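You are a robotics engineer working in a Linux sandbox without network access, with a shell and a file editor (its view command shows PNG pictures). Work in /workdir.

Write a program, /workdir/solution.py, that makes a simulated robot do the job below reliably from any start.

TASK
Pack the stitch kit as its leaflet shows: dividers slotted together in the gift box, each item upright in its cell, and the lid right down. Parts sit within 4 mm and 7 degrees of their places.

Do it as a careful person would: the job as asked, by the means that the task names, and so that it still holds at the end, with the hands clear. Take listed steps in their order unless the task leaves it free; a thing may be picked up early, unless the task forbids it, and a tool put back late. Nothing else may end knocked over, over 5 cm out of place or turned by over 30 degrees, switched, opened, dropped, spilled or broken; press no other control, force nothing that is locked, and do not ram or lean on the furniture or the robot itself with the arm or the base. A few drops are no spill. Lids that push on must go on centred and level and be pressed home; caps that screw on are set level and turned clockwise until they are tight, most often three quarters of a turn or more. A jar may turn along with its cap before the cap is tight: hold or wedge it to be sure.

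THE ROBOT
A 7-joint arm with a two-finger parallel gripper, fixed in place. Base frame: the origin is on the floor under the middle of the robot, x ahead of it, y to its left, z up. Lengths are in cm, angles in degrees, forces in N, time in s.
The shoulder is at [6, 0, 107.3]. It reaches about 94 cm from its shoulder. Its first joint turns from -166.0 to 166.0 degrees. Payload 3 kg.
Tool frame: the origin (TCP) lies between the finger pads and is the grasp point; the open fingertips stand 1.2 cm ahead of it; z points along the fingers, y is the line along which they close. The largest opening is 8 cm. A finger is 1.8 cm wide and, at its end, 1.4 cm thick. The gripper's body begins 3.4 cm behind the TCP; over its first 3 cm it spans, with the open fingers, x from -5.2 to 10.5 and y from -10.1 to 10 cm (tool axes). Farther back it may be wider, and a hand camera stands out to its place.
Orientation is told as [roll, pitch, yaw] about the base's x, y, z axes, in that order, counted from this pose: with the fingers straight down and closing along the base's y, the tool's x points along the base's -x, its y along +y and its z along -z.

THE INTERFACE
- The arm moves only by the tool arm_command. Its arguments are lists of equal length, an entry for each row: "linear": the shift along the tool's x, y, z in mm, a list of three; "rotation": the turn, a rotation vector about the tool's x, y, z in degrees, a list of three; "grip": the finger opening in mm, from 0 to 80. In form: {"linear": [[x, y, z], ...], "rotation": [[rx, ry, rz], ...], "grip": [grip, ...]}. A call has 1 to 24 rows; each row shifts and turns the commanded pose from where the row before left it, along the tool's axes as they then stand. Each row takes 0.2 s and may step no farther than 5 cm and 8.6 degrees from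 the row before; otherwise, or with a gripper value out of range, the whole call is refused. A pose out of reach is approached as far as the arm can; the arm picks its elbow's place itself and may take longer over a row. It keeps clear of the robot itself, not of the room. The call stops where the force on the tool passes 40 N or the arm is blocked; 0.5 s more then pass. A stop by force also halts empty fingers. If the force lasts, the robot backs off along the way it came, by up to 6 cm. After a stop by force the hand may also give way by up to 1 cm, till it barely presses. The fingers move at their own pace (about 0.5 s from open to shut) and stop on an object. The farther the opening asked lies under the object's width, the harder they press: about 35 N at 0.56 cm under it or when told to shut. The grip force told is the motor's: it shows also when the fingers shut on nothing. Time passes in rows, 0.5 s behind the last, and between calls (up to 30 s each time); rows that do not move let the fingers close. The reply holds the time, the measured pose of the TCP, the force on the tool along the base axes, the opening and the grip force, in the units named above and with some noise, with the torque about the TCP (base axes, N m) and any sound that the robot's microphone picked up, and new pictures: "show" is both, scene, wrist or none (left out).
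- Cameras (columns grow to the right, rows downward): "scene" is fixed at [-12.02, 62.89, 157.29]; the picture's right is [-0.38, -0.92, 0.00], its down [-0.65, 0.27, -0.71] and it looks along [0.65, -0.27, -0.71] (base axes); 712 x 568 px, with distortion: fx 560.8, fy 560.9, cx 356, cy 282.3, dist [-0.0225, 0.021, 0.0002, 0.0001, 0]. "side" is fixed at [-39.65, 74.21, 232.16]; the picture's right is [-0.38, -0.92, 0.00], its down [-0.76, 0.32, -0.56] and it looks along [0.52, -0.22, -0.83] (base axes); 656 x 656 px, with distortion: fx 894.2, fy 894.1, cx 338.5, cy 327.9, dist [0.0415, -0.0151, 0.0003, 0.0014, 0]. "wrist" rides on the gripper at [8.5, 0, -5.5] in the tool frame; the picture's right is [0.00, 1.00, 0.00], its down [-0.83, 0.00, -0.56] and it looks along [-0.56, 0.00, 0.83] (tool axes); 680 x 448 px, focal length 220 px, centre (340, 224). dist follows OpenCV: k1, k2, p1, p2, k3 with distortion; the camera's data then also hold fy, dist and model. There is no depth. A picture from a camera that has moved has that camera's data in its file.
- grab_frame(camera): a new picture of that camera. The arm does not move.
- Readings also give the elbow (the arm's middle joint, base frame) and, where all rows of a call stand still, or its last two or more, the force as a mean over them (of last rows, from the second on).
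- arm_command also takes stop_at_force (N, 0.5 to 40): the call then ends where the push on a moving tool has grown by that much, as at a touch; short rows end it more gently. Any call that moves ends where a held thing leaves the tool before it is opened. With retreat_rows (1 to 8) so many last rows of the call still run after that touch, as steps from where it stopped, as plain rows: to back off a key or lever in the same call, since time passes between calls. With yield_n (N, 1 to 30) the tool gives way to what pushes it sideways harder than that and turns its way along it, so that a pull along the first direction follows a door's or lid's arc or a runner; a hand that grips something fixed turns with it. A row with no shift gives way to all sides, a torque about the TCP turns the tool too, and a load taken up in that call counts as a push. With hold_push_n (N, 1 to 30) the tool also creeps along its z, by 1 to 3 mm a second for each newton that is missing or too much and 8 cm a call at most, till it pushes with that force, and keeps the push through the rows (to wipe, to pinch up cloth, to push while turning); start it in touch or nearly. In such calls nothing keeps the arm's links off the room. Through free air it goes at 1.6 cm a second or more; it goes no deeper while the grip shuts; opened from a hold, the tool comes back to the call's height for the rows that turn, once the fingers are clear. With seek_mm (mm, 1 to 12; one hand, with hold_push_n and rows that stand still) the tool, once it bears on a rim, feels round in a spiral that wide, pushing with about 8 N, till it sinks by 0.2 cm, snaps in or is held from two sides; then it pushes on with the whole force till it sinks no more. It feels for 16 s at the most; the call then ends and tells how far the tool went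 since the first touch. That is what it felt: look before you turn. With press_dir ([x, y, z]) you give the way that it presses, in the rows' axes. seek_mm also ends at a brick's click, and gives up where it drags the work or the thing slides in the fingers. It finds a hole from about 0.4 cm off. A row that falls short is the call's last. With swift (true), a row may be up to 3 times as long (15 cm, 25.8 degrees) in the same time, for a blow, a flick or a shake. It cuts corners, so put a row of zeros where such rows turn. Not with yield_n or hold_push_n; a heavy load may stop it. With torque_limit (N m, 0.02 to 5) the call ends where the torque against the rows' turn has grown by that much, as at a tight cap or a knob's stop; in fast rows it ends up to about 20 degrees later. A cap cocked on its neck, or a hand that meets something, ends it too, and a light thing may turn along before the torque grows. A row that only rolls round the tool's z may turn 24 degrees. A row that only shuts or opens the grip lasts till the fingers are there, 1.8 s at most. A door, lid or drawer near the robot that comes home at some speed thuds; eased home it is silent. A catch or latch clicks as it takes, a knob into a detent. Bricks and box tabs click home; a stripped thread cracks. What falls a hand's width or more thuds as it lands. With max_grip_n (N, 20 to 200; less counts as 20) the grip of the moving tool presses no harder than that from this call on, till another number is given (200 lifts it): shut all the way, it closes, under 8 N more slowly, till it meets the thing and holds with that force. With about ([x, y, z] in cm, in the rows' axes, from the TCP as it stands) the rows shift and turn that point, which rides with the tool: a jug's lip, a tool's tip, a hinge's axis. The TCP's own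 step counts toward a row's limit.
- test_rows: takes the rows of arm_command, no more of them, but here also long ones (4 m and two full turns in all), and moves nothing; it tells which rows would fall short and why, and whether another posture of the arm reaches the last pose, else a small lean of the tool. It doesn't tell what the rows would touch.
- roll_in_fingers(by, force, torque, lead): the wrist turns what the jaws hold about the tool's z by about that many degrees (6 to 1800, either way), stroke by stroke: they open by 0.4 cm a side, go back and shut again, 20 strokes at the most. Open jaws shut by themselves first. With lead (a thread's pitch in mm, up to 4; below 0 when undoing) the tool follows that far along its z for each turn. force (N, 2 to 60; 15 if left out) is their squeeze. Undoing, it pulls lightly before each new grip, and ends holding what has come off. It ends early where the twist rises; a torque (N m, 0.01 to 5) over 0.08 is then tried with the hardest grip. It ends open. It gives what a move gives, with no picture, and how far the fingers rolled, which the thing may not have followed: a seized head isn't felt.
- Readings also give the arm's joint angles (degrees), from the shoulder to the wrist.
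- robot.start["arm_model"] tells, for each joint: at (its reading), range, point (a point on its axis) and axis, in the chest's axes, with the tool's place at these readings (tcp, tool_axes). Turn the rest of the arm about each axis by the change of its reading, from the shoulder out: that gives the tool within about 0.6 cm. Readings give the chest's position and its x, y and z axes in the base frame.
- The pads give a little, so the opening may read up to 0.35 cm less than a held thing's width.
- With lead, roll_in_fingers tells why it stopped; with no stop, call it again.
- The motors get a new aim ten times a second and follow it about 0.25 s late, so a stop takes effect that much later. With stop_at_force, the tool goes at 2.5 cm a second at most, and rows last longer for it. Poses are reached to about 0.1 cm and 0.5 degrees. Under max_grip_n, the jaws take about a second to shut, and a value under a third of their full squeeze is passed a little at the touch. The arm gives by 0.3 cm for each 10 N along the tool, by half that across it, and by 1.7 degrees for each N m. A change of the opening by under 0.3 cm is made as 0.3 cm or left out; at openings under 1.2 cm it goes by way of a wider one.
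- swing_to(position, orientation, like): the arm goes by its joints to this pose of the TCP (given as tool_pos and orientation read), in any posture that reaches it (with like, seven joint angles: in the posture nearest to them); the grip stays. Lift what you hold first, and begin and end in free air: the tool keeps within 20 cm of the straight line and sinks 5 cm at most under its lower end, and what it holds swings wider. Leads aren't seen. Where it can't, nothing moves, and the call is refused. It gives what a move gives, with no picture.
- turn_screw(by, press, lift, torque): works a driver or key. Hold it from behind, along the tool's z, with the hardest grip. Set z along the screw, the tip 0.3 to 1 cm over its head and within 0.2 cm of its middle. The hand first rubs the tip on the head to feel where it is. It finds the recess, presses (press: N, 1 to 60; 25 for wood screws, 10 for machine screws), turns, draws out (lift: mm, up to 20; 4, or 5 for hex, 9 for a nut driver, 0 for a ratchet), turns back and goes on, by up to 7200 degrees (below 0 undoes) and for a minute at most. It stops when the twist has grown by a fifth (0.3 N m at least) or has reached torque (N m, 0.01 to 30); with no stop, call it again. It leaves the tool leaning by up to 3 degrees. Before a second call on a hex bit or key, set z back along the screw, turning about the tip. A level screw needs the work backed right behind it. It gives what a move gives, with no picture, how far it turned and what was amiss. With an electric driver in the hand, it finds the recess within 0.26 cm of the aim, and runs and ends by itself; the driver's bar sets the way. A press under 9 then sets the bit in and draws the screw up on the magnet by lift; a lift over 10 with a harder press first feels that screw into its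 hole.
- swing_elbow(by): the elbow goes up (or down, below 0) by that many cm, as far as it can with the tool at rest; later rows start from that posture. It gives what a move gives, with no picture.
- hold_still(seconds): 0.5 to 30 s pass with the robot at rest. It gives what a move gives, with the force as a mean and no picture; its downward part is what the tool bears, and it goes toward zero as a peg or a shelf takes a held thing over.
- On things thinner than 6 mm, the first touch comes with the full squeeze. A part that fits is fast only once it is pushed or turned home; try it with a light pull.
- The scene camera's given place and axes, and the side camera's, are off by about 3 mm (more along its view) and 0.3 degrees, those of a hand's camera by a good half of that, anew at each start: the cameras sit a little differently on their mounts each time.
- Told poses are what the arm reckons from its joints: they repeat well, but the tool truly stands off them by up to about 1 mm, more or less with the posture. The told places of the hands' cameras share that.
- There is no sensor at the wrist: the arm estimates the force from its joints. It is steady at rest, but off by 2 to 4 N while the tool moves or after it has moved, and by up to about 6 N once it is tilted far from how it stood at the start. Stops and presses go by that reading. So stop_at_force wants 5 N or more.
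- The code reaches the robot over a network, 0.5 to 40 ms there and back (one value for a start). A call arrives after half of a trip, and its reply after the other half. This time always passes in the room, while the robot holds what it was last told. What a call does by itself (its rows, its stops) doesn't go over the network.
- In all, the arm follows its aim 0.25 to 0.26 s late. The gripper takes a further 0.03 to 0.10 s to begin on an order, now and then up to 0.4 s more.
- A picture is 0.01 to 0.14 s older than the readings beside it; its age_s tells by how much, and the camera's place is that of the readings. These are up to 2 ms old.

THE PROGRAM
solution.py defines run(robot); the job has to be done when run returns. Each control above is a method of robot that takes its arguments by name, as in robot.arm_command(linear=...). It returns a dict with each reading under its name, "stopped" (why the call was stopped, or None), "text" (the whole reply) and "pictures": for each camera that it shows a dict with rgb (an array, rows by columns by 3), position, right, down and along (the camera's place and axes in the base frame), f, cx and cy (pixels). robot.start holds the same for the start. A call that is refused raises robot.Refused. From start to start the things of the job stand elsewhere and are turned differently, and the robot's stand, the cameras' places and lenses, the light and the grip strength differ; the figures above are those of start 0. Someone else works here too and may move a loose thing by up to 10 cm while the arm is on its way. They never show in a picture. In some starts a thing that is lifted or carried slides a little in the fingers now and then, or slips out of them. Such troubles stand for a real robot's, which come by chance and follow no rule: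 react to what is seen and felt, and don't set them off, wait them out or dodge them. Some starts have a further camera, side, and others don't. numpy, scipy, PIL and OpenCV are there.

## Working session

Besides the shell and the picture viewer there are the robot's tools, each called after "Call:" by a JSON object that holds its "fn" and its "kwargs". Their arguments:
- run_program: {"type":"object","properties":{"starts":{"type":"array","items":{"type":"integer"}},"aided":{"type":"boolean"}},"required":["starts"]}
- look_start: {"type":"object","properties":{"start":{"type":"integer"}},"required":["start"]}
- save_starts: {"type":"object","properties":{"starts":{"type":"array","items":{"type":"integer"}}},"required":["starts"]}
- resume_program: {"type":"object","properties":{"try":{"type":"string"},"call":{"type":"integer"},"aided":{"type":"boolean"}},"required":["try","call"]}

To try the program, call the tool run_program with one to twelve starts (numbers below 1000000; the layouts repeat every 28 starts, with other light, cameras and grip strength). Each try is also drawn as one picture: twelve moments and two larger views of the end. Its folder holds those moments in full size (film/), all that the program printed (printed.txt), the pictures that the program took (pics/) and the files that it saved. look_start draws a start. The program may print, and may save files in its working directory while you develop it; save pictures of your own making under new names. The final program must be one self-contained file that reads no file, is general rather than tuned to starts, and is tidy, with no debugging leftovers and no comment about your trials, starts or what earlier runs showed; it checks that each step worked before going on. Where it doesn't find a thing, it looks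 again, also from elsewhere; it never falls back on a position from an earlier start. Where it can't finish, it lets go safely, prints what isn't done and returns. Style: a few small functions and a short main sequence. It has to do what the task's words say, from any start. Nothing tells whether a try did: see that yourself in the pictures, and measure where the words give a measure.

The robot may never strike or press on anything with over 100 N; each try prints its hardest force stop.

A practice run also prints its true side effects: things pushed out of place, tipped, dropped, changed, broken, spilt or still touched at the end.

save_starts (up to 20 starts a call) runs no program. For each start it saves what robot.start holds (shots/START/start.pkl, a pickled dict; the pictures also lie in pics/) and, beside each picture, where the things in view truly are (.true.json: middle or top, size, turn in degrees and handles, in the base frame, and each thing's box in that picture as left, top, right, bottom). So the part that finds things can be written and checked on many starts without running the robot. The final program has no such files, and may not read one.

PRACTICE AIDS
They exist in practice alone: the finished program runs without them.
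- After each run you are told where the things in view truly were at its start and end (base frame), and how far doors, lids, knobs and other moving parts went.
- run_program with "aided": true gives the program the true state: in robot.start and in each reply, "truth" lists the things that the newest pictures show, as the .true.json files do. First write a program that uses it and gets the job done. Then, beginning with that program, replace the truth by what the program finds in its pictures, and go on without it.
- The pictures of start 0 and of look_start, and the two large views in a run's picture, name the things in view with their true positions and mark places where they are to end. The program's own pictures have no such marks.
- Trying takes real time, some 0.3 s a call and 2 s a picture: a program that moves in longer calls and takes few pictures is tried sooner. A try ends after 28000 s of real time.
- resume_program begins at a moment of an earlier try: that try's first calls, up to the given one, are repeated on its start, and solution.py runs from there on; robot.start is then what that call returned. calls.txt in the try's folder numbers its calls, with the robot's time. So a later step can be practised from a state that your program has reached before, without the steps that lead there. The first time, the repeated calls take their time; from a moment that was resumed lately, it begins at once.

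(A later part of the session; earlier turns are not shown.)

```bash
cd /workdir && ls && wc -l src/*.py && cat src/60_moves.py
```

```text
arm0.py
cov.py
dev_tail.py
devlog.py
edit.py
exp1.py
exp2.py
fin.py
final.py
geo.py
held.py
ksim.py
m1.pkl
m1.py
m2.pkl
m2.py
m3.py
m4.py
m5.py
mk.sh
mont.py
moves.py
off.py
old
pics
runs
sh.py
shots
solution.py
src
start0
summ.py
t1.py
t10.py
t11.py
t12.py
t13.py
t14.py
t15.py
t16.py
t17.py
t18.py
t19.py
t2.py
t20.py
t21.py
t22.py
t23.py
t24.py
t25.py
t26.py
t27.py
t28.py
t29.py
t3.py
t30.py
t31.py
t32.py
t33.py
t34.py
t35.py
t36.py
t37.py
t38.py
t38a.out
t38b.out
t39.py
t4.py
t40.py
t41.py
t42.py
t43.py
t44.py
t45.py
t45a.out
t45b.out
t46.py
t47.py
t48.py
t49.py
t5.py
t50.py
t51.py
t52.py
t53.py
t54.py
t6.py
t7.py
t8.out
t8.py
t8m.py
t9.py
tb.py
v
vis0.py
x1.py
x_collect.py
x_div.py
x_drop.py
x_dropper.py
x_far.py
x_flat.py
x_lid.py
x_lid2.py
x_tip.py
xp.sh
  102 src/10_geom.py
  286 src/20_parts.py
  240 src/30_view.py
  178 src/40_bench.py
  141 src/50_arm.py
  292 src/60_moves.py
  412 src/70_job.py
 1651 total


# ---------------------------------------------------------------- looking, carrying and taking hold

SURVEY = [(-36, -3, 20), (-30, -13, 10), (-15, -3, 20), (2, -3, 20), (13, -11, 10), (25, -3, 20)]    # over the mat: x, y, lean
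PLAY = 0.8    # how much wider than a thing the fingers open
IN_FINGERS = np.array([0.3, 0.02, 0.3, 0.1, 4, 0.1])


class Hold(NamedTuple):
    """A way to take a part: the hand's pose in the part's frame, and the part's width there."""
    grip: np.ndarray
    width: float


def grip_at(point, slant=0):
    """The hand in a part's frame: at a point, closing along y, its camera raised by a slant about y."""
    return shift(*point) @ turn(Y, slant) @ DOWN


def gauge_item(view, item, pose):
    """An item has slid in the fingers only if that fits the picture clearly better."""
    slid = refit([view], item, climb([view], item, pose[None], IN_FINGERS)[0], IN_FINGERS)
    return best([(fit([view], item, pose, IN_FINGERS / 6)[0], pose), slid], 1.4)[1]


def gauge_divider(view, divider, pose, held_at):
    """A divider may sit off along its length; held off its middle, its longer arm may have sagged."""
    sag = -np.sign(held_at[0]) * Y
    if abs(held_at[0]) > 1:
        starts = [pose @ shift(*held_at) @ turn(sag, angle) @ shift(*-held_at - 0.1 * Z) for angle in (0, 4, 8)]
        score, sagged = best(fit([view], Ridge(divider), start, (0.2, 0.05, 0.3, 0, 4, 0.5)) for start in starts)
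        if score > 0.65 and rotation_vector(inv(pose) @ sagged) @ sag > 2.5:
            return sagged
    return best([(FOUND, pose), fit([view], divider, pose, (0.3, 0.05, 0.05, 0, 0.5, 0.5), (9, 6, 4, 3, 2, 2))])[1]


def gauge_lid(view, lid, pose):
    """The lid may have tipped any way in the fingers."""
    starts = pose @ np.array([turn(axis, angle) for axis in (X, Y) for angle in (0, -4, 4)])
    starts[3] = climb([view], lid, pose[None], ASKEW)[0]
    fits = [fit([view], lid, start, ASKEW / 2, (*wide, 6, 4, 3, 2, 2)) for start in starts for wide in ((), (24, 16, 12, 9))]
    return best([(FOUND, pose), *fits])[1]


class Worker:
    """The arm at the bench. load is the part in the fingers, and hold how it is held."""

    def __init__(self, robot):
        self.arm, self.bench = Arm(robot), Bench()
        self.load = self.hold = self.taken_from = None
        self.blocked = []

    def room(self, hands, opening, *but, reach=EASY_REACH):
        """For each hand pose, its least distance from the things; far below zero if it is out of reach or blocked."""
        room, usable = np.full(len(hands), -99.0), in_reach(hands, reach)
        for blocked in self.blocked[-3:]:
            usable &= (norm(spot(hands - blocked), axis=1) > 0.4) | (np.abs(hands[:, :3, 1] @ blocked[:3, 1]) < 0.95)
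        points, radii = hand_points(min(opening, 8))
        points = np.concatenate([apply(hands[usable], points), wrist_of(hands[usable])[:, None]], axis=1)
        room[usable] = (self.bench.clearance(points, self.load, *but) - [*radii, WRIST_RADIUS]).min(1)
        return room

    def first_free(self, hands, opening, margin, *but):
        """The index of the first of some hand poses that leaves a margin, or None."""
        for first in range(0, len(hands), 40):
            free = self.room(hands[first:first + 40], opening, *but) > margin
            if free.any():
                return first + free.argmax()
        return None

    def headroom(self, hand):
        """How high a hand pose keeps the hand and its load above the box."""
        points, radii = hand_points(self.arm.grip)
        lowest = min(apply(hand, points)[:, 2] - radii)
        for hull in self.load.hulls() if self.load else ():
            lowest = min(lowest, *apply(hand @ inv(self.hold.grip), hull)[:, 2])
        return lowest - self.bench.box.pose[2, 3]

    def raised(self, hand):
        return shift(z=max(0, 1.5 - self.headroom(hand))) @ hand

    def route(self, goal):
        """Poses that lead to a goal: clear of the leaflet, and with an item round the box rather than over it."""
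        def cost(route):
            hands = np.array([hand for a, b in zip(route, route[1:]) for hand in path_between(a, b, 2)])
            room = self.room(hands[::2], self.arm.grip)
            over_box = self.bench.in_box(spot(hands), 2).sum() * isinstance(self.load, Item)
            return len(hands) + 6 * over_box - 100 * room[room > -99].min(initial=1) + 5 * (room == -99).sum()

        start, end, box = self.raised(self.arm.aim), self.raised(goal), self.bench.box.pose
        dip = 1.2 - min(self.headroom(hand) for hand in path_between(start, end, 50))
        start, end = shift(z=max(dip, 0)) @ np.array([start, end])
        first, last = local(box, spot(start))[0], local(box, spot(end))[0]
        ways = [[], [(first, -18)], [(last, -18)], [(first, -18), (last, -18)]]
        if isinstance(self.load, Item):
            ways += [[*corner, (last, y)] for x in (-14, 14) for y in (-9, 9) for corner in ([], [(x, y)], [(x, -y), (x, y)])]
        routes = [[start, *(shift(*(box @ (x, y, 0, 1) - end[:, 3])[:2]) @ end for x, y in way), end] for way in ways]
        return min(routes, key=cost) + [goal]

    def look(self, hand):
        view = self.arm.look(*self.route(hand), grip=None if self.load else 8)
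        return view.without([self.carried()] if self.holding() else [])

    def look_down(self, point, height, lean=0):
        """A picture of a point from above, or from as near there as the hand can get."""
        ahead, inward = heading(self.bench.box.pose[:3, 1]), unit((SHOULDER - point) * (1, 1, 0))
        turns = np.array([turn(Z, ahead + yaw) @ turn(Y, lean - less) @ DOWN @ shift(*-spot(CAMERA_MOUNT))
                          for less in (0, 15, 30) for yaw in (0, 45, -45, 90, -80, 135, 170)])
        hands = placed(point + height * Z + np.outer((2, 5, 8, 13, 20), inward), turns)
        right, down, along = apply(inv(hands @ CAMERA_MOUNT), point[None])[:, 0].T
        hands = hands[np.argsort(np.hypot(right, down + 0.2 * along) > 0.6 * along, kind="stable")]
        index = self.first_free(hands, 8, 1)
        if index is None:
            raise Unfinished("the camera cannot be brought over the bench")
        return self.look(hands[index])

    def survey_views(self, aside=(0, 0)):
        """Pictures of the whole bench."""
        bench = self.bench
        frame = bench.box.pose if bench.mat.pose is None else bench.mat.pose @ shift(z=Box.height)
        return [self.look_down(spot(frame @ shift(x, y) @ shift(*aside)), 23, lean) for x, y, lean in SURVEY]

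    def look_for(self, part):
        """Survey the bench, from other places each time, till a part is found; take in what else has moved."""
        bench = self.bench
        if len(bench.packed) == 1:    # alone, the long divider is easily knocked over
            bench.packed.clear()
        for aside in ((4, -3), (-5, -6), (0, 4)):
            views = self.survey_views(aside)
            seen = bench.follow(views, bench.box)
            bench.survey(views, [other for other in bench.parts if other not in (*bench.packed, self.load)])
            if part.pose is not None and (seen or part is not bench.box):
                return
        raise Unfinished(f"the {part.name} cannot be found")

    def measure(self, part, plan):
        """Look at a part from where it will be taken, till it is where it was thought to be.

        Returns the plan's hold, or None if the plan has none for the part as it lies.
        """
        for _ in range(6):
            if part.pose is None:
                self.look_for(part)
            before, hold = part.pose, plan(self, part)
            views = [self.look(backed(part.pose @ hold.grip, 6))] if hold else []
            score, pose = self.bench.confirm(views, part) if views else (0, before)
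            if score < 0.9 * SURE or norm(spot(pose - before)) > 0.3:
                views.append(self.look_down(spot(before), 14))
            if not self.bench.follow(views, part):
                part.pose = None
            elif norm(spot(part.pose - before)) < 0.8:
                return plan(self, part)
        raise Unfinished(f"the {part.name} cannot be seen well")

    def take(self, part, plan):
        """Take a part in the way that a plan gives and lift it, or else draw it clear; returns whether it is held."""
        arm, hold = self.arm, self.measure(part, plan)
        if hold is None:
            self.draw_clear(part, plan)
            return False
        hand, opening = part.pose @ hold.grip, hold.width + PLAY
        near = norm(spot(backed(hand, 6) - arm.aim)) < 1.5 and norm(rotation_vector(inv(hand) @ arm.aim)) < 12
        arm.move(*([] if near else self.route(backed(hand, 6))), backed(hand, 4.5), grip=opening, rest=2)
        short = arm.touch(hand, 10)
        note("take", part.name, short, pv(hold.grip @ DOWN), pv(hand))
        if short < 0.35:
            return self.lift(part, hold)
        self.blocked.append(hand)
        self.withdraw(opening)
        return False

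    def pressing_hand(self, part, point, way):
        """The room and the pose of the hand whose shut fingertips best slide a part by a point of its top."""
        slants = np.repeat((0, -15, 15, 28, 38, 48), 8)
        hands = np.array([shift(*point) @ turn(Z, heading(self.bench.box.pose[:3, 1]) + yaw)
                          @ grip_at((0, 0, 0), slant) @ shift(0.9 * np.sign(slant), 0, -TIP)
                          for slant, yaw in zip(slants, itertools.cycle((0, 90, 180, 270, 30, -30, 150, 210)))])
        rooms = np.minimum(*(self.room(shift(*offset) @ hands, 0, part, reach=FULL_REACH) for offset in (0 * way, way)))
        index = np.argmax(np.minimum(rooms, 0.4) - np.abs(slants) / 15)
        return rooms[index], hands[index]

    def slide(self, hand, way):
        """Press the shut fingertips down from a hand pose, and go some way with what is under them."""
        arm, press = self.arm, dict(hold_push_n=7, press_dir=(-hand[2, :3]).tolist())
        arm.move(*self.route(shift(z=3) @ hand), grip=0, rest=2)
        if arm.touch(shift(z=-0.3) @ hand, 6) < 0.6:
            arm.move(rest=3, **press)
            arm.trim(shift(*way) @ arm.pose, 0.15, **press)
            note("slid", way, arm.reply["ft_force"], arm.reply["tool_pos"], pv(hand @ DOWN))
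        arm.trim(shift(z=4) @ arm.pose)

    def draw_clear(self, part, plan):
        """Draw a part that lies too far off, or too close to something, to where a plan has a hold for it."""
        pose, body, mat = part.pose, part.body() + 0.2 * Z, self.bench.mat
        own = [part, mat] if mat.inset(spot(pose)) > 0 else [part]
        for length, yaw in itertools.product((2, 3.5, 5, 7), (90, -90, 0, 180, 45, -45, 135, -135)):
            way, part.pose = length * turn(Z, heading(pose[:3, 0]) + yaw)[:3, 0], pose
            room, hand = self.pressing_hand(part, part.crest(way), way)
            part.pose = shift(*way) @ pose
            if room > 0 and self.bench.clearance(body + np.linspace(0.3 * way, way, 6)[:, None], *own).min() > 0:
                if plan(self, part):
                    self.slide(hand, way)
                    return
        part.pose = None

    def lift(self, part, hold):
        """Shut the fingers on a part and lift it; returns whether they hold it."""
        arm, pose = self.arm, part.pose
        arm.set_grip(0)
        miss = inv(pose @ hold.grip) @ arm.pose
        miss = shift(miss[0, 3], 0, miss[2, 3]) @ turn(Y, rotation_vector(miss)[1])
        self.load, self.hold, self.taken_from, self.blocked = part, Hold(hold.grip @ miss, hold.width), pose, []
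        note("closed", self.arm.width)
        if not self.holding():
            part.pose = pose
            self.withdraw(hold.width + PLAY)
            return False
        arm.move(shift(z=3.5) @ arm.aim, step=1.2)
        return self.holding()

    def withdraw(self, opening):
        """Open the fingers and draw them off."""
        self.arm.set_grip(opening)
        self.arm.move(backed(self.arm.aim, 3), step=1)

    def holding(self):
        """Whether the load is between the fingers; if it is not, it has to be looked for."""
        least = 0.1 if isinstance(self.load, Divider) else self.load and self.hold.width - 0.7
        if self.load and not least < self.arm.width < self.hold.width + 0.2:
            note("LOST", self.load.name)
            self.load.pose = self.load = None
        return self.load is not None

    def carried(self):
        self.load.pose = self.arm.pose @ inv(self.hold.grip)
        return self.load

    def gauge(self, view):
        """Measure how the load sits in the fingers."""
        part, pose = self.load, self.carried().pose
        if isinstance(part, Item):
            pose = gauge_item(view, part, pose)
        elif isinstance(part, Divider):
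            pose = gauge_divider(view, part, pose, spot(self.hold.grip))
        else:
            pose = gauge_lid(view, part, pose)
        note("held", part.name, pv(inv(part.pose) @ pose), "SLID" if norm(rotation_vector(inv(part.pose) @ pose)) > 2 else "")
        self.hold = Hold(inv(pose) @ self.arm.pose, self.hold.width)

    def look_with_load(self, *goals):
        """A picture at the last of some hand poses, without the load; None if the load has slipped out."""
        view = self.arm.look(*goals)
        if not self.holding():
            return None
        self.gauge(view)
        return view.without([self.carried()])

    def box_unmoved(self, view, slack):
        """Measure the box in a picture; returns whether it is where it was thought to be."""
        box, before = self.bench.box, self.bench.box.pose
        seen = view is not None and self.bench.follow([view], box)
        return seen and norm(apply(box.pose - before, corners(*np.outer((10, 3, 0), (-1, 1)))), axis=1).max() < slack

    def bring(self, place):
        """Carry the load to the hand pose by the box that place gives; returns whether it is still held."""
        for attempt in range(6):
            if attempt in (2, 4):
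                self.look_for(self.bench.box)
            if self.box_unmoved(self.look_with_load(*self.route(place())), 0.7) or not self.load:
                return self.load is not None
        raise Unfinished("the box cannot be seen well")

    def let_go(self, extra):
        """Open the fingers by a little and draw them off; the part is taken to be where it was held."""
        self.carried()
        self.load = None
        self.withdraw(self.arm.width + extra)

    def put_down(self, poses=np.zeros((0, 4, 4))):
        """Set the load down at the first of some poses that leaves the hand room, or else where it came from.

        Returns whether it got to one of the poses.
        """
        index = self.first_free(poses @ self.hold.grip, self.hold.width + 1.5, 0.3, self.bench.mat)
        pose = self.taken_from if index is None else poses[index]
        if self.look_with_load(*self.route(shift(z=3) @ pose @ self.hold.grip)) is None:
            return False
        short = self.arm.touch(pose @ self.hold.grip, 6, (1.3, -0.2))
        note("put down", self.load.name, short, index, pv(pose))
        self.let_go(1.2)
        return index is not None
```

```bash
cd /workdir && cat src/10_geom.py src/20_parts.py
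```

```text
"""Pack the stitch kit: dividers into the gift box, each item into its cell, then the lid.

Lengths are in cm and angles in degrees. A pose is a 4 x 4 matrix in the base frame.
Things are found by their colours and measured by fitting their edges in the wrist camera.
"""
import copy
import itertools
from typing import NamedTuple

import cv2
import numpy as np
from numpy.linalg import inv, norm
from scipy.spatial.transform import Rotation

X, Y, Z = np.eye(3)
SHOULDER = np.array([6.0, 0.0, 107.3])


# ---------------------------------------------------------------- geometry

def shift(x=0.0, y=0.0, z=0.0):
    pose = np.eye(4)
    pose[:3, 3] = x, y, z
    return pose


def turn(axis, angle=1.0):
    """A turn about the origin by the rotation vector axis * angle."""
    pose = np.eye(4)
    pose[:3, :3] = Rotation.from_rotvec(np.multiply(axis, angle), degrees=True).as_matrix()
    return pose


def spot(pose):
    return pose[..., :3, 3]


def apply(pose, points):
    return points @ np.swapaxes(pose[..., :3, :3], -1, -2) + pose[..., None, :3, 3]


def local(pose, point):
    """A point of the base frame in the frame of the pose."""
    return (point - spot(pose)) @ pose[:3, :3]


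def unit(vector):
    return vector / (norm(vector, axis=-1, keepdims=True) + 1e-12)


def heading(vector):
    return np.degrees(np.arctan2(vector[1], vector[0]))


def angle_between(a, b):
    return np.degrees(np.arccos(np.clip(unit(a) @ unit(b), -1, 1)))


def swing(a, b):
    """The shortest turn that takes direction a to direction b."""
    axis = np.cross(a, b)
    return turn(unit(axis) if norm(axis) > 1e-9 else X, angle_between(a, b))


def rotation_vector(pose):
    return Rotation.from_matrix(pose[:3, :3]).as_rotvec(degrees=True)


def corners(x, y, z):
    return np.array(list(itertools.product(x, y, z)), float)


def span(low, high, spacing):
    return np.linspace(low, high, int(np.ceil((high - low) / spacing)) + 1)


def tilt_of(pose):
    return angle_between(pose[:3, 2], Z)


def levelling(pose):
    """The roll about its own x axis that brings a pose's y axis level and its z axis up."""
    return turn(X, heading((pose[2, 2], -pose[2, 1])))


def placed(points, turns):
    """Each of the turns at each of the points."""
    poses = np.tile(turns, (len(points), 1, 1, 1))
    poses[..., :3, 3] += points[:, None]
    return poses.reshape(-1, 4, 4)


def solid_distance(points, half):
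    """Signed distance to a block with three half sizes, or to a cylinder with radius and half height."""
    if len(half) == 2:
        points = np.stack([norm(points[..., :2], axis=-1), points[..., 2]], axis=-1)
    beyond = np.abs(points) - half
    return norm(np.maximum(beyond, 0), axis=-1) + np.minimum(beyond.max(-1), 0)


def yaws(step, stop=180):
    return np.array([turn(Z, yaw) for yaw in range(0, stop, step)])


# ---------------------------------------------------------------- the parts and their shapes

GREENER, REDDER, BRIGHTER, ANY = np.array([(-1, 1, 0), (1, 0, -1), (0.25, 0.25, 0.25), (0, 0, 0)])
SIDES = [(k, side * (X, Y)[k], (Y, X)[k]) for k in (0, 1) for side in (-1, 1)]


def line(start, end, tint=ANY, outward=Z, spacing=0.4):
    """Samples of an edge: rows of point, direction, the tint that ends there, and the side towards which it ends."""
    start, end = np.array(start, float), np.array(end, float)
    count = max(3, int(norm(end - start) / spacing))
    points = start + np.outer((np.arange(count) + 0.5) / count, end - start)
    return np.stack(np.broadcast_arrays(points, unit(end - start), tint, outward), axis=1)


def side_of(half, k, out, along, height=0):
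    """The ends of one of the SIDES of a rectangle."""
    middle, run = half[k] * out + height * Z, half[1 - k] * along
    return middle - run, middle + run


def patch(points, normal=Z):
    """Samples of a surface: rows of point and normal. One without a normal shows from all sides."""
    return np.stack(np.broadcast_arrays(points, normal), axis=1)


def border(half, height, spacing, facing=0):
    """Surface samples round a rectangle that face up (0), outward (1) or inward (-1)."""
    return np.concatenate([patch(line(*side_of(half, k, out, along, height), spacing=spacing)[:, 0],
                                 facing * out if facing else Z) for k, out, along in SIDES])


class Part:
    """A thing at a pose.

    skin: pairs of colour and surface samples; solids: pairs of offset and half sizes;
    alike and similar: the turns that leave it looking the same, and almost so; lying: its tilt when it has fallen over.
    """
    name, pose, colour, skin, solids, alike, similar, lying = "", None, "", [], [], yaws(180, 360), [], 90

    def distance(self, points):
        return np.min([solid_distance(local(self.pose @ offset, points), half) for offset, half in self.solids], axis=0)

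    def overlaps(self, poses, other):
        """For each of some poses, whether the part would be where another of its kind is."""
        return norm(spot(poses - other.pose), axis=-1) < 1.2

    def crest(self, _way):
        """The point at which the fingertips press on the part to draw it along."""
        return np.array([*spot(self.pose)[:2], apply(self.pose, self.hulls()[0])[:, 2].max()])

    def body(self):
        """Points all through the part."""
        hull = self.hulls()[0]
        points = apply(self.pose, corners(*(span(low, high, 0.5) for low, high in zip(hull.min(0), hull.max(0)))))
        return points[self.distance(points) < 0.1]

    def hulls(self):
        """Points round each of the solids, in the part's own frame."""
        return [apply(offset, corners(*np.outer(half, (-1, 1)))) for offset, half in self.solids]


class Pads(Part):
    """The black finger pads in the tool frame; the wrist camera is calibrated on them."""

    def __init__(self, opening):
        self.half = opening / 2

    def edges(self, _eye):
        back, front, top, tip = -0.82, 0.89, -0.65, 0.83
        runs = [((back, 0.25, top), (back, 0.8, top)), ((front, 0.3, tip), (front, 0.75, tip)),
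                ((-0.65, 0.79, top), (0.65, 0.79, top)), ((front, 0.915, -0.5), (front, 0.905, 0.7))]
        return np.concatenate([line(*((np.array(run) + self.half * Y) * (1, s, 1)), spacing=0.1)
                               for run in runs for s in (-1, 1)])


class Mat(Part):
    """The work mat, with the origin in the middle of its top, and the table under it."""
    name, half, thickness = "mat", np.array([40.0, 17.0]), 0.9
    skin = [("not wood", np.vstack([border(half - 0.3, 0, 3), border(half - 1.2, 0, 3)])),
            ("wood", np.vstack([border(half + 1, -thickness, 3), border(half + 1.6, -thickness, 3)]))]
    solids = [(shift(z=-5), (*half, 5)), (shift(z=-5 - thickness), (200, 200, 5))]

    def edges(self, eye):
        return np.concatenate([line(*side_of(self.half, k, out, along, -self.thickness * (eye @ out > self.half[k])),
                                    GREENER, out, 0.7) for k, out, along in SIDES])

    def inset(self, points):
        """How far inside its edge the points lie."""
        return (self.half - np.abs(local(self.pose, points)[..., :2])).min(-1)

    def sides(self):
        """Left, right, front and back: a frame in the middle of the edge, with y inward, and half its length."""
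        return [(self.pose @ shift(*self.half[k] * out) @ turn(Z, heading(out) + 90), self.half[1 - k]) for k, out, _ in SIDES]


class Leaflet(Part):
    """Origin in the middle of its foot; it leans back towards y."""
    name, lean = "leaflet", turn(X, -29)
    pictures = corners((-16, -14, -11, -4, -2, 2, 4, 8.5, 11, 16, 19), [0], (3.3, 6.6))
    margins = np.vstack([corners(span(-20, 20, 4), [0], [0.5]), corners((-20.5, -19, -7.5, 20.7), [0], (2, 5, 8))])
    skin = [("teal", patch(apply(lean, pictures), -lean[:3, 1])), ("white", patch(apply(lean, margins), -lean[:3, 1])),
            ("wood", patch(corners(span(-20, 20, 4), [-0.8], [0])))]
    solids = [(lean @ shift(0, 4, 12), (22, 4.7, 19.5))]


class Box(Part):
    """Origin in the middle of the rim; x runs along it and y away from the wall with the sticker."""
    name, outer, inner, height, depth = "gift box", (10.9, 5.65), (10.6, 5.35), 4.6, 4.2
    skin = [("teal", np.vstack([border(outer, -0.7, 2, 1), border(outer, -3.5, 2, 1), border(inner, -0.7, 2, -1)])),
            ("not teal", np.vstack([patch(corners(span(-7, 7, 2), (-2, 0, 2), [-3])), border((12, 6.8), -0.5, 3)]))]
    solids = [(shift(-10.75, 0, -2.3), (0.15, 5.65, 2.3)), (shift(10.75, 0, -2.3), (0.15, 5.65, 2.3)),
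              (shift(0, -5.5, -2.3), (10.9, 0.15, 2.3)), (shift(0, 5.5, -2.3), (10.9, 0.15, 2.3))]

    def edges(self, eye):
        edges = []
        for k, out, along in SIDES:
            inner, outer = (side_of(half, k, out, along) for half in (self.inner, self.outer))
            if eye @ out > self.outer[k] + 1:
                edges += [line(*inner, spacing=0.6), line(*outer, BRIGHTER, out - Z, 0.6)]
            elif eye @ out > self.inner[k] + 0.15:
                edges.append(line(*inner, GREENER, Z - out))
            else:
                edges += [line(*outer, GREENER + 0.3 * BRIGHTER, Z + out, 0.6), line(*inner, BRIGHTER, -out - Z, 0.6)]
        return np.concatenate(edges)


class Lid(Part):
    """Origin in the middle of its top, under the knot of the bow."""
    name, outer, height, thickness, seat = "lid", (11.35, 6.1), 1.9, 2.16, shift(z=0.28)
    skin = [("teal", patch(corners((-10.5, -7, -2.5, 2.5, 7, 10.5), (-5.3, -2.8, 2.8, 5.3), [0]))),
            ("ribbon", patch(corners((-10.5, -9, -7.5, 7.5, 9, 10.5), [0], [0]))),
            ("ribbon", patch(corners([0], (-5.3, -4.5, -3.7, 3.7, 4.5, 5.3), [0])))]
    solids = [(shift(z=-0.95), (*outer, 0.95)), (shift(z=0.85), (4.5, 1.1, 0.85))]

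    def crest(self, _way):
        return min(apply(self.pose, corners((-8.5, 8.5), (-3.7, 3.7), [0])), key=lambda point: norm(point - SHOULDER))

    def edges(self, eye):
        edges = []
        for k, out, along in SIDES:
            if eye @ out < self.outer[k]:
                edges.append(line(*side_of(self.outer, k, out, along), GREENER, out + Z))
            end = self.outer[k] * out
            edges += [line(0.5 * end + 0.8 * side, end + 0.8 * side, GREENER, -side, 0.25) for side in (-along, along)]
        return np.concatenate(edges)


class Divider(Part):
    """Origin in its middle, x along it; slots are open at the top (mouth 1) or the bottom (-1)."""
    thickness, similar = 0.3, [turn(X, 180)]

    def __init__(self, name, half_length, slots, mouth, seat):
        self.name, self.half_length, self.seat = name, half_length, shift(z=1.5 - Box.depth) @ seat
        notch = [(-0.35, 1.5), (-0.19, 1.2), (-0.19, 0), (0.19, 0), (0.19, 1.2), (0.35, 1.5)]
        slotted = [(-half_length, 1.3), (0.15 - half_length, 1.5), *((s + x, z) for s in slots for x, z in notch),
                   (half_length - 0.15, 1.5), (half_length, 1.3)]
        self.outline = np.insert(mouth * np.array([*slotted, (half_length, -1.5), (-half_length, -1.5)]), 1, 0, axis=1)
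        self.solids = [(np.eye(4), (half_length, 0.15, 1.5))]
        self.skin = []
        for end in (-1, 1):
            along, beyond = end * span(0.5, half_length - 0.3, 0.8), end * (half_length + np.array([0.5, 0.8, 1.1]))
            faces = [patch(corners(along, [0.15 * side], (-0.5, 0.8)), side * Y) for side in (-1, 1)]
            self.skin += [("brown", np.vstack(faces)), ("not brown", patch(corners(beyond, [0], (0.5, 1.4)), 0 * Z))]

    def crest(self, way):
        return spot(self.pose @ shift(z=1.5 * np.round(1.5 * self.pose[2, 2]).clip(-1, 1))) + 0.15 * Z + unit(way)

    def edges(self, eye):
        starts, ends = self.outline, np.roll(self.outline, -1, 0)
        normals = unit(np.cross(ends - starts, Y))
        facing = ((eye - starts) * normals).sum(1) > 0
        edges = []
        for i, (start, end) in enumerate(zip(starts, ends)):
            tint = REDDER + min(normals[i, 2], 0) * BRIGHTER
            edges += [line(start + s * 0.15 * Y, end + s * 0.15 * Y, tint, normals[i] + s * Y)
                      for s in (-1, 1) if (s * eye[1] > 0.15) != facing[i]]
            if facing[i] != facing[i - 1]:
                edges.append(line(start - 0.1 * Y, start + 0.1 * Y, REDDER, normals[i] + normals[i - 1]))
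        return np.concatenate(edges)


class Ridge(Part):
    """The top edge and the corners of a divider, which show how one in the fingers is pitched."""

    def __init__(self, divider):
        self.half = divider.half_length

    def edges(self, eye):
        edges = [line((-self.half, y, 1.5), (self.half, y, 1.5), REDDER, Z + np.sign(y) * Y, 0.2) for y in (-0.15, 0.15)]
        for end in (-1, 1):
            for z, tint in ((1.5, ANY), (-1.5, REDDER)) if end * eye[0] > self.half else [(1.5, REDDER)]:
                edges.append(line((end * self.half, -0.1, z), (end * self.half, 0.1, z), tint, end * X + z * Z, 0.025))
        return np.concatenate(edges)


class Stand(Part):
    """The blocks between which a divider stands at first; it has the pose of that divider."""
    name = "stand"

    def __init__(self, divider):
        self.pose = divider.pose
        self.solids = [(shift(side * (divider.half_length - 1.65), 0, -1), (0.95, 1.15, 0.5)) for side in (-1, 1)]


class Item(Part):
    """A round item about its z axis: a profile of (radius, height) from top to bottom, and its bands' colours."""

    def __init__(self, name, profile, colours, cell, raised=0.0):
        self.name, self.profile, self.colours = name, np.array(profile, float), colours
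        self.radius, self.half_height = self.profile.max(0)
        self.thickness, self.solids = 2 * self.radius, [(np.eye(4), (self.radius, self.half_height))]
        self.seat = shift(4.3 * cell[0], 2.75 * cell[1], self.half_height + raised - Box.depth)
        self.normals = unit(np.diff(self.profile, axis=0)[:, ::-1] * (-1, 1))
        self.lying = 90 + np.degrees(np.arcsin(self.normals[-2, 1])).clip(0)
        self.alike = np.array([turn(X, flip) for flip in ((0, 180) if colours[0] == colours[-1] == "black" else [0])])
        bands = {}
        for upper, lower, normal, colour in zip(self.profile, self.profile[1:], self.normals, colours):
            count = int(norm(lower - upper) / 0.9 + 0.6)
            for share in (np.arange(count) + 0.5) / max(count, 1):
                radius, height = upper + share * (lower - upper)
                points, radial = self.ring(radius, height, int(4 + 6 * radius))
                bands.setdefault(colour, []).append(patch(points, normal[0] * radial + normal[1] * Z))
        self.skin = [(colour, np.concatenate(rings)) for colour, rings in bands.items()]
        self.colour = min(bands, key=lambda colour: colour in ("pale", "cream"))
        if self.colour == "steel":    # it mirrors its surroundings, so it shows by its rim alone
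            rim, middle = (patch(self.ring(radius, self.half_height, 16)[0]) for radius in (self.radius, 0.8))
            self.skin += [("edge", rim), ("not edge", middle), ("not yellow", middle)]

    @staticmethod
    def ring(radius, height, count):
        angles = np.arange(count) * 2 * np.pi / count
        radial = np.transpose([np.cos(angles), np.sin(angles), 0 * angles])
        return radius * radial + height * Z, radial

    def overlaps(self, poses, other):
        return other.distance(spot(poses)) < min(self.radius, self.half_height) - 0.45

    def hulls(self):
        return [np.concatenate([self.ring(radius, height, 12)[0] for radius, height in self.profile[1:-1]])]

    def resting(self, tilt):
        """The pose in which it touches the ground at the origin's height when tilted about y."""
        lean = turn(Y, tilt)
        return shift(z=-apply(lean, self.hulls()[0])[:, 2].min()) @ lean

    def edges(self, eye):
        edges = []
        for i in range(1, len(self.colours)):
            points, radial = self.ring(*self.profile[i], int(8 + 20 * self.profile[i, 0]))
            above, below = (((eye - points) * (r * radial + z * Z)).sum(1) > 0 for r, z in self.normals[i - 1:i + 1])
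            shown = above | below if self.colours[i - 1] != self.colours[i] else above != below
            edges.append(np.stack([points, np.cross(Z, radial), 0 * points, radial], axis=1)[shown])
        for upper, lower, (r, z) in zip(self.profile, self.profile[1:], self.normals):
            cosine = (r * upper[0] + z * (upper[1] - eye[2])) / (r * norm(eye[:2]) + 1e-9)
            if abs(cosine) < 1 and upper[1] - lower[1] > 0.4:
                for side in (-1, 1):
                    angle = np.arctan2(eye[1], eye[0]) + side * np.arccos(cosine)
                    radial = np.array([np.cos(angle), np.sin(angle), 0])
                    edges.append(line(*(r * radial + z * Z for r, z in (upper, lower)), spacing=0.25))
        return np.concatenate(edges)


def spool(colour, cell):
    top, end = [(0, 1.9), (0.28, 1.9), (0.95, 1.9), (1.39, 1.9), (1.39, 1.62)], ["black", colour, "cream", "cream"]
    return Item(colour + " spool", top + [(r, -z) for r, z in top[::-1]], end + [colour] + end[::-1], cell)


def kit_dividers():
    return [Divider("long divider", 10.5, (-6.45, -2.15, 2.15, 6.45), 1, np.eye(4)),
            *(Divider("short divider", 5.25, [0], -1, shift(x) @ turn(Z, 90)) for x in (-2.15, 2.15, -6.45, 6.45))]


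def kit_items():
    """The items in the leaflet's order. A cell is (column, row): the row by the sticker is -1, the other 1."""
    tin = [(1.65, 0.83), (1.65, -0.85), (0, -0.85)]
    return [*(spool(colour, (2 - i, 1)) for i, colour in enumerate(("purple", "blue", "green", "yellow", "red"))),
            Item("pin tin", [(0, 0.85), *tin], ["steel"] * 3, (-1, -1)),
            Item("tape measure", [(0, 0.85), (0.71, 0.85), (1.72, 0.82), (1.72, -0.82), (0, -0.85)],
                 ["pale", "orange", "orange", "orange"], (1, -1)),
            Item("thimble", [(0, 1.1), (0.5, 1.1), (0.78, 0.6), (0.92, -1.1), (0, -1.1)], ["brass"] * 4, (0, -1)),
            Item("bead pot", [(0, 1.85), (1.5, 1.85), (1.5, 1.0), (1.45, -1.85), (0, -1.85)],
                 ["pale", "pale", "pink", "pink"], (-2, -1)),
            spool("black", (2, -1)),
            Item("white tin", [(0, 0.85), (1.17, 0.85), *tin], ["yellow", "pale", "pale", "pale"], (-1, -1), 1.7)]
```

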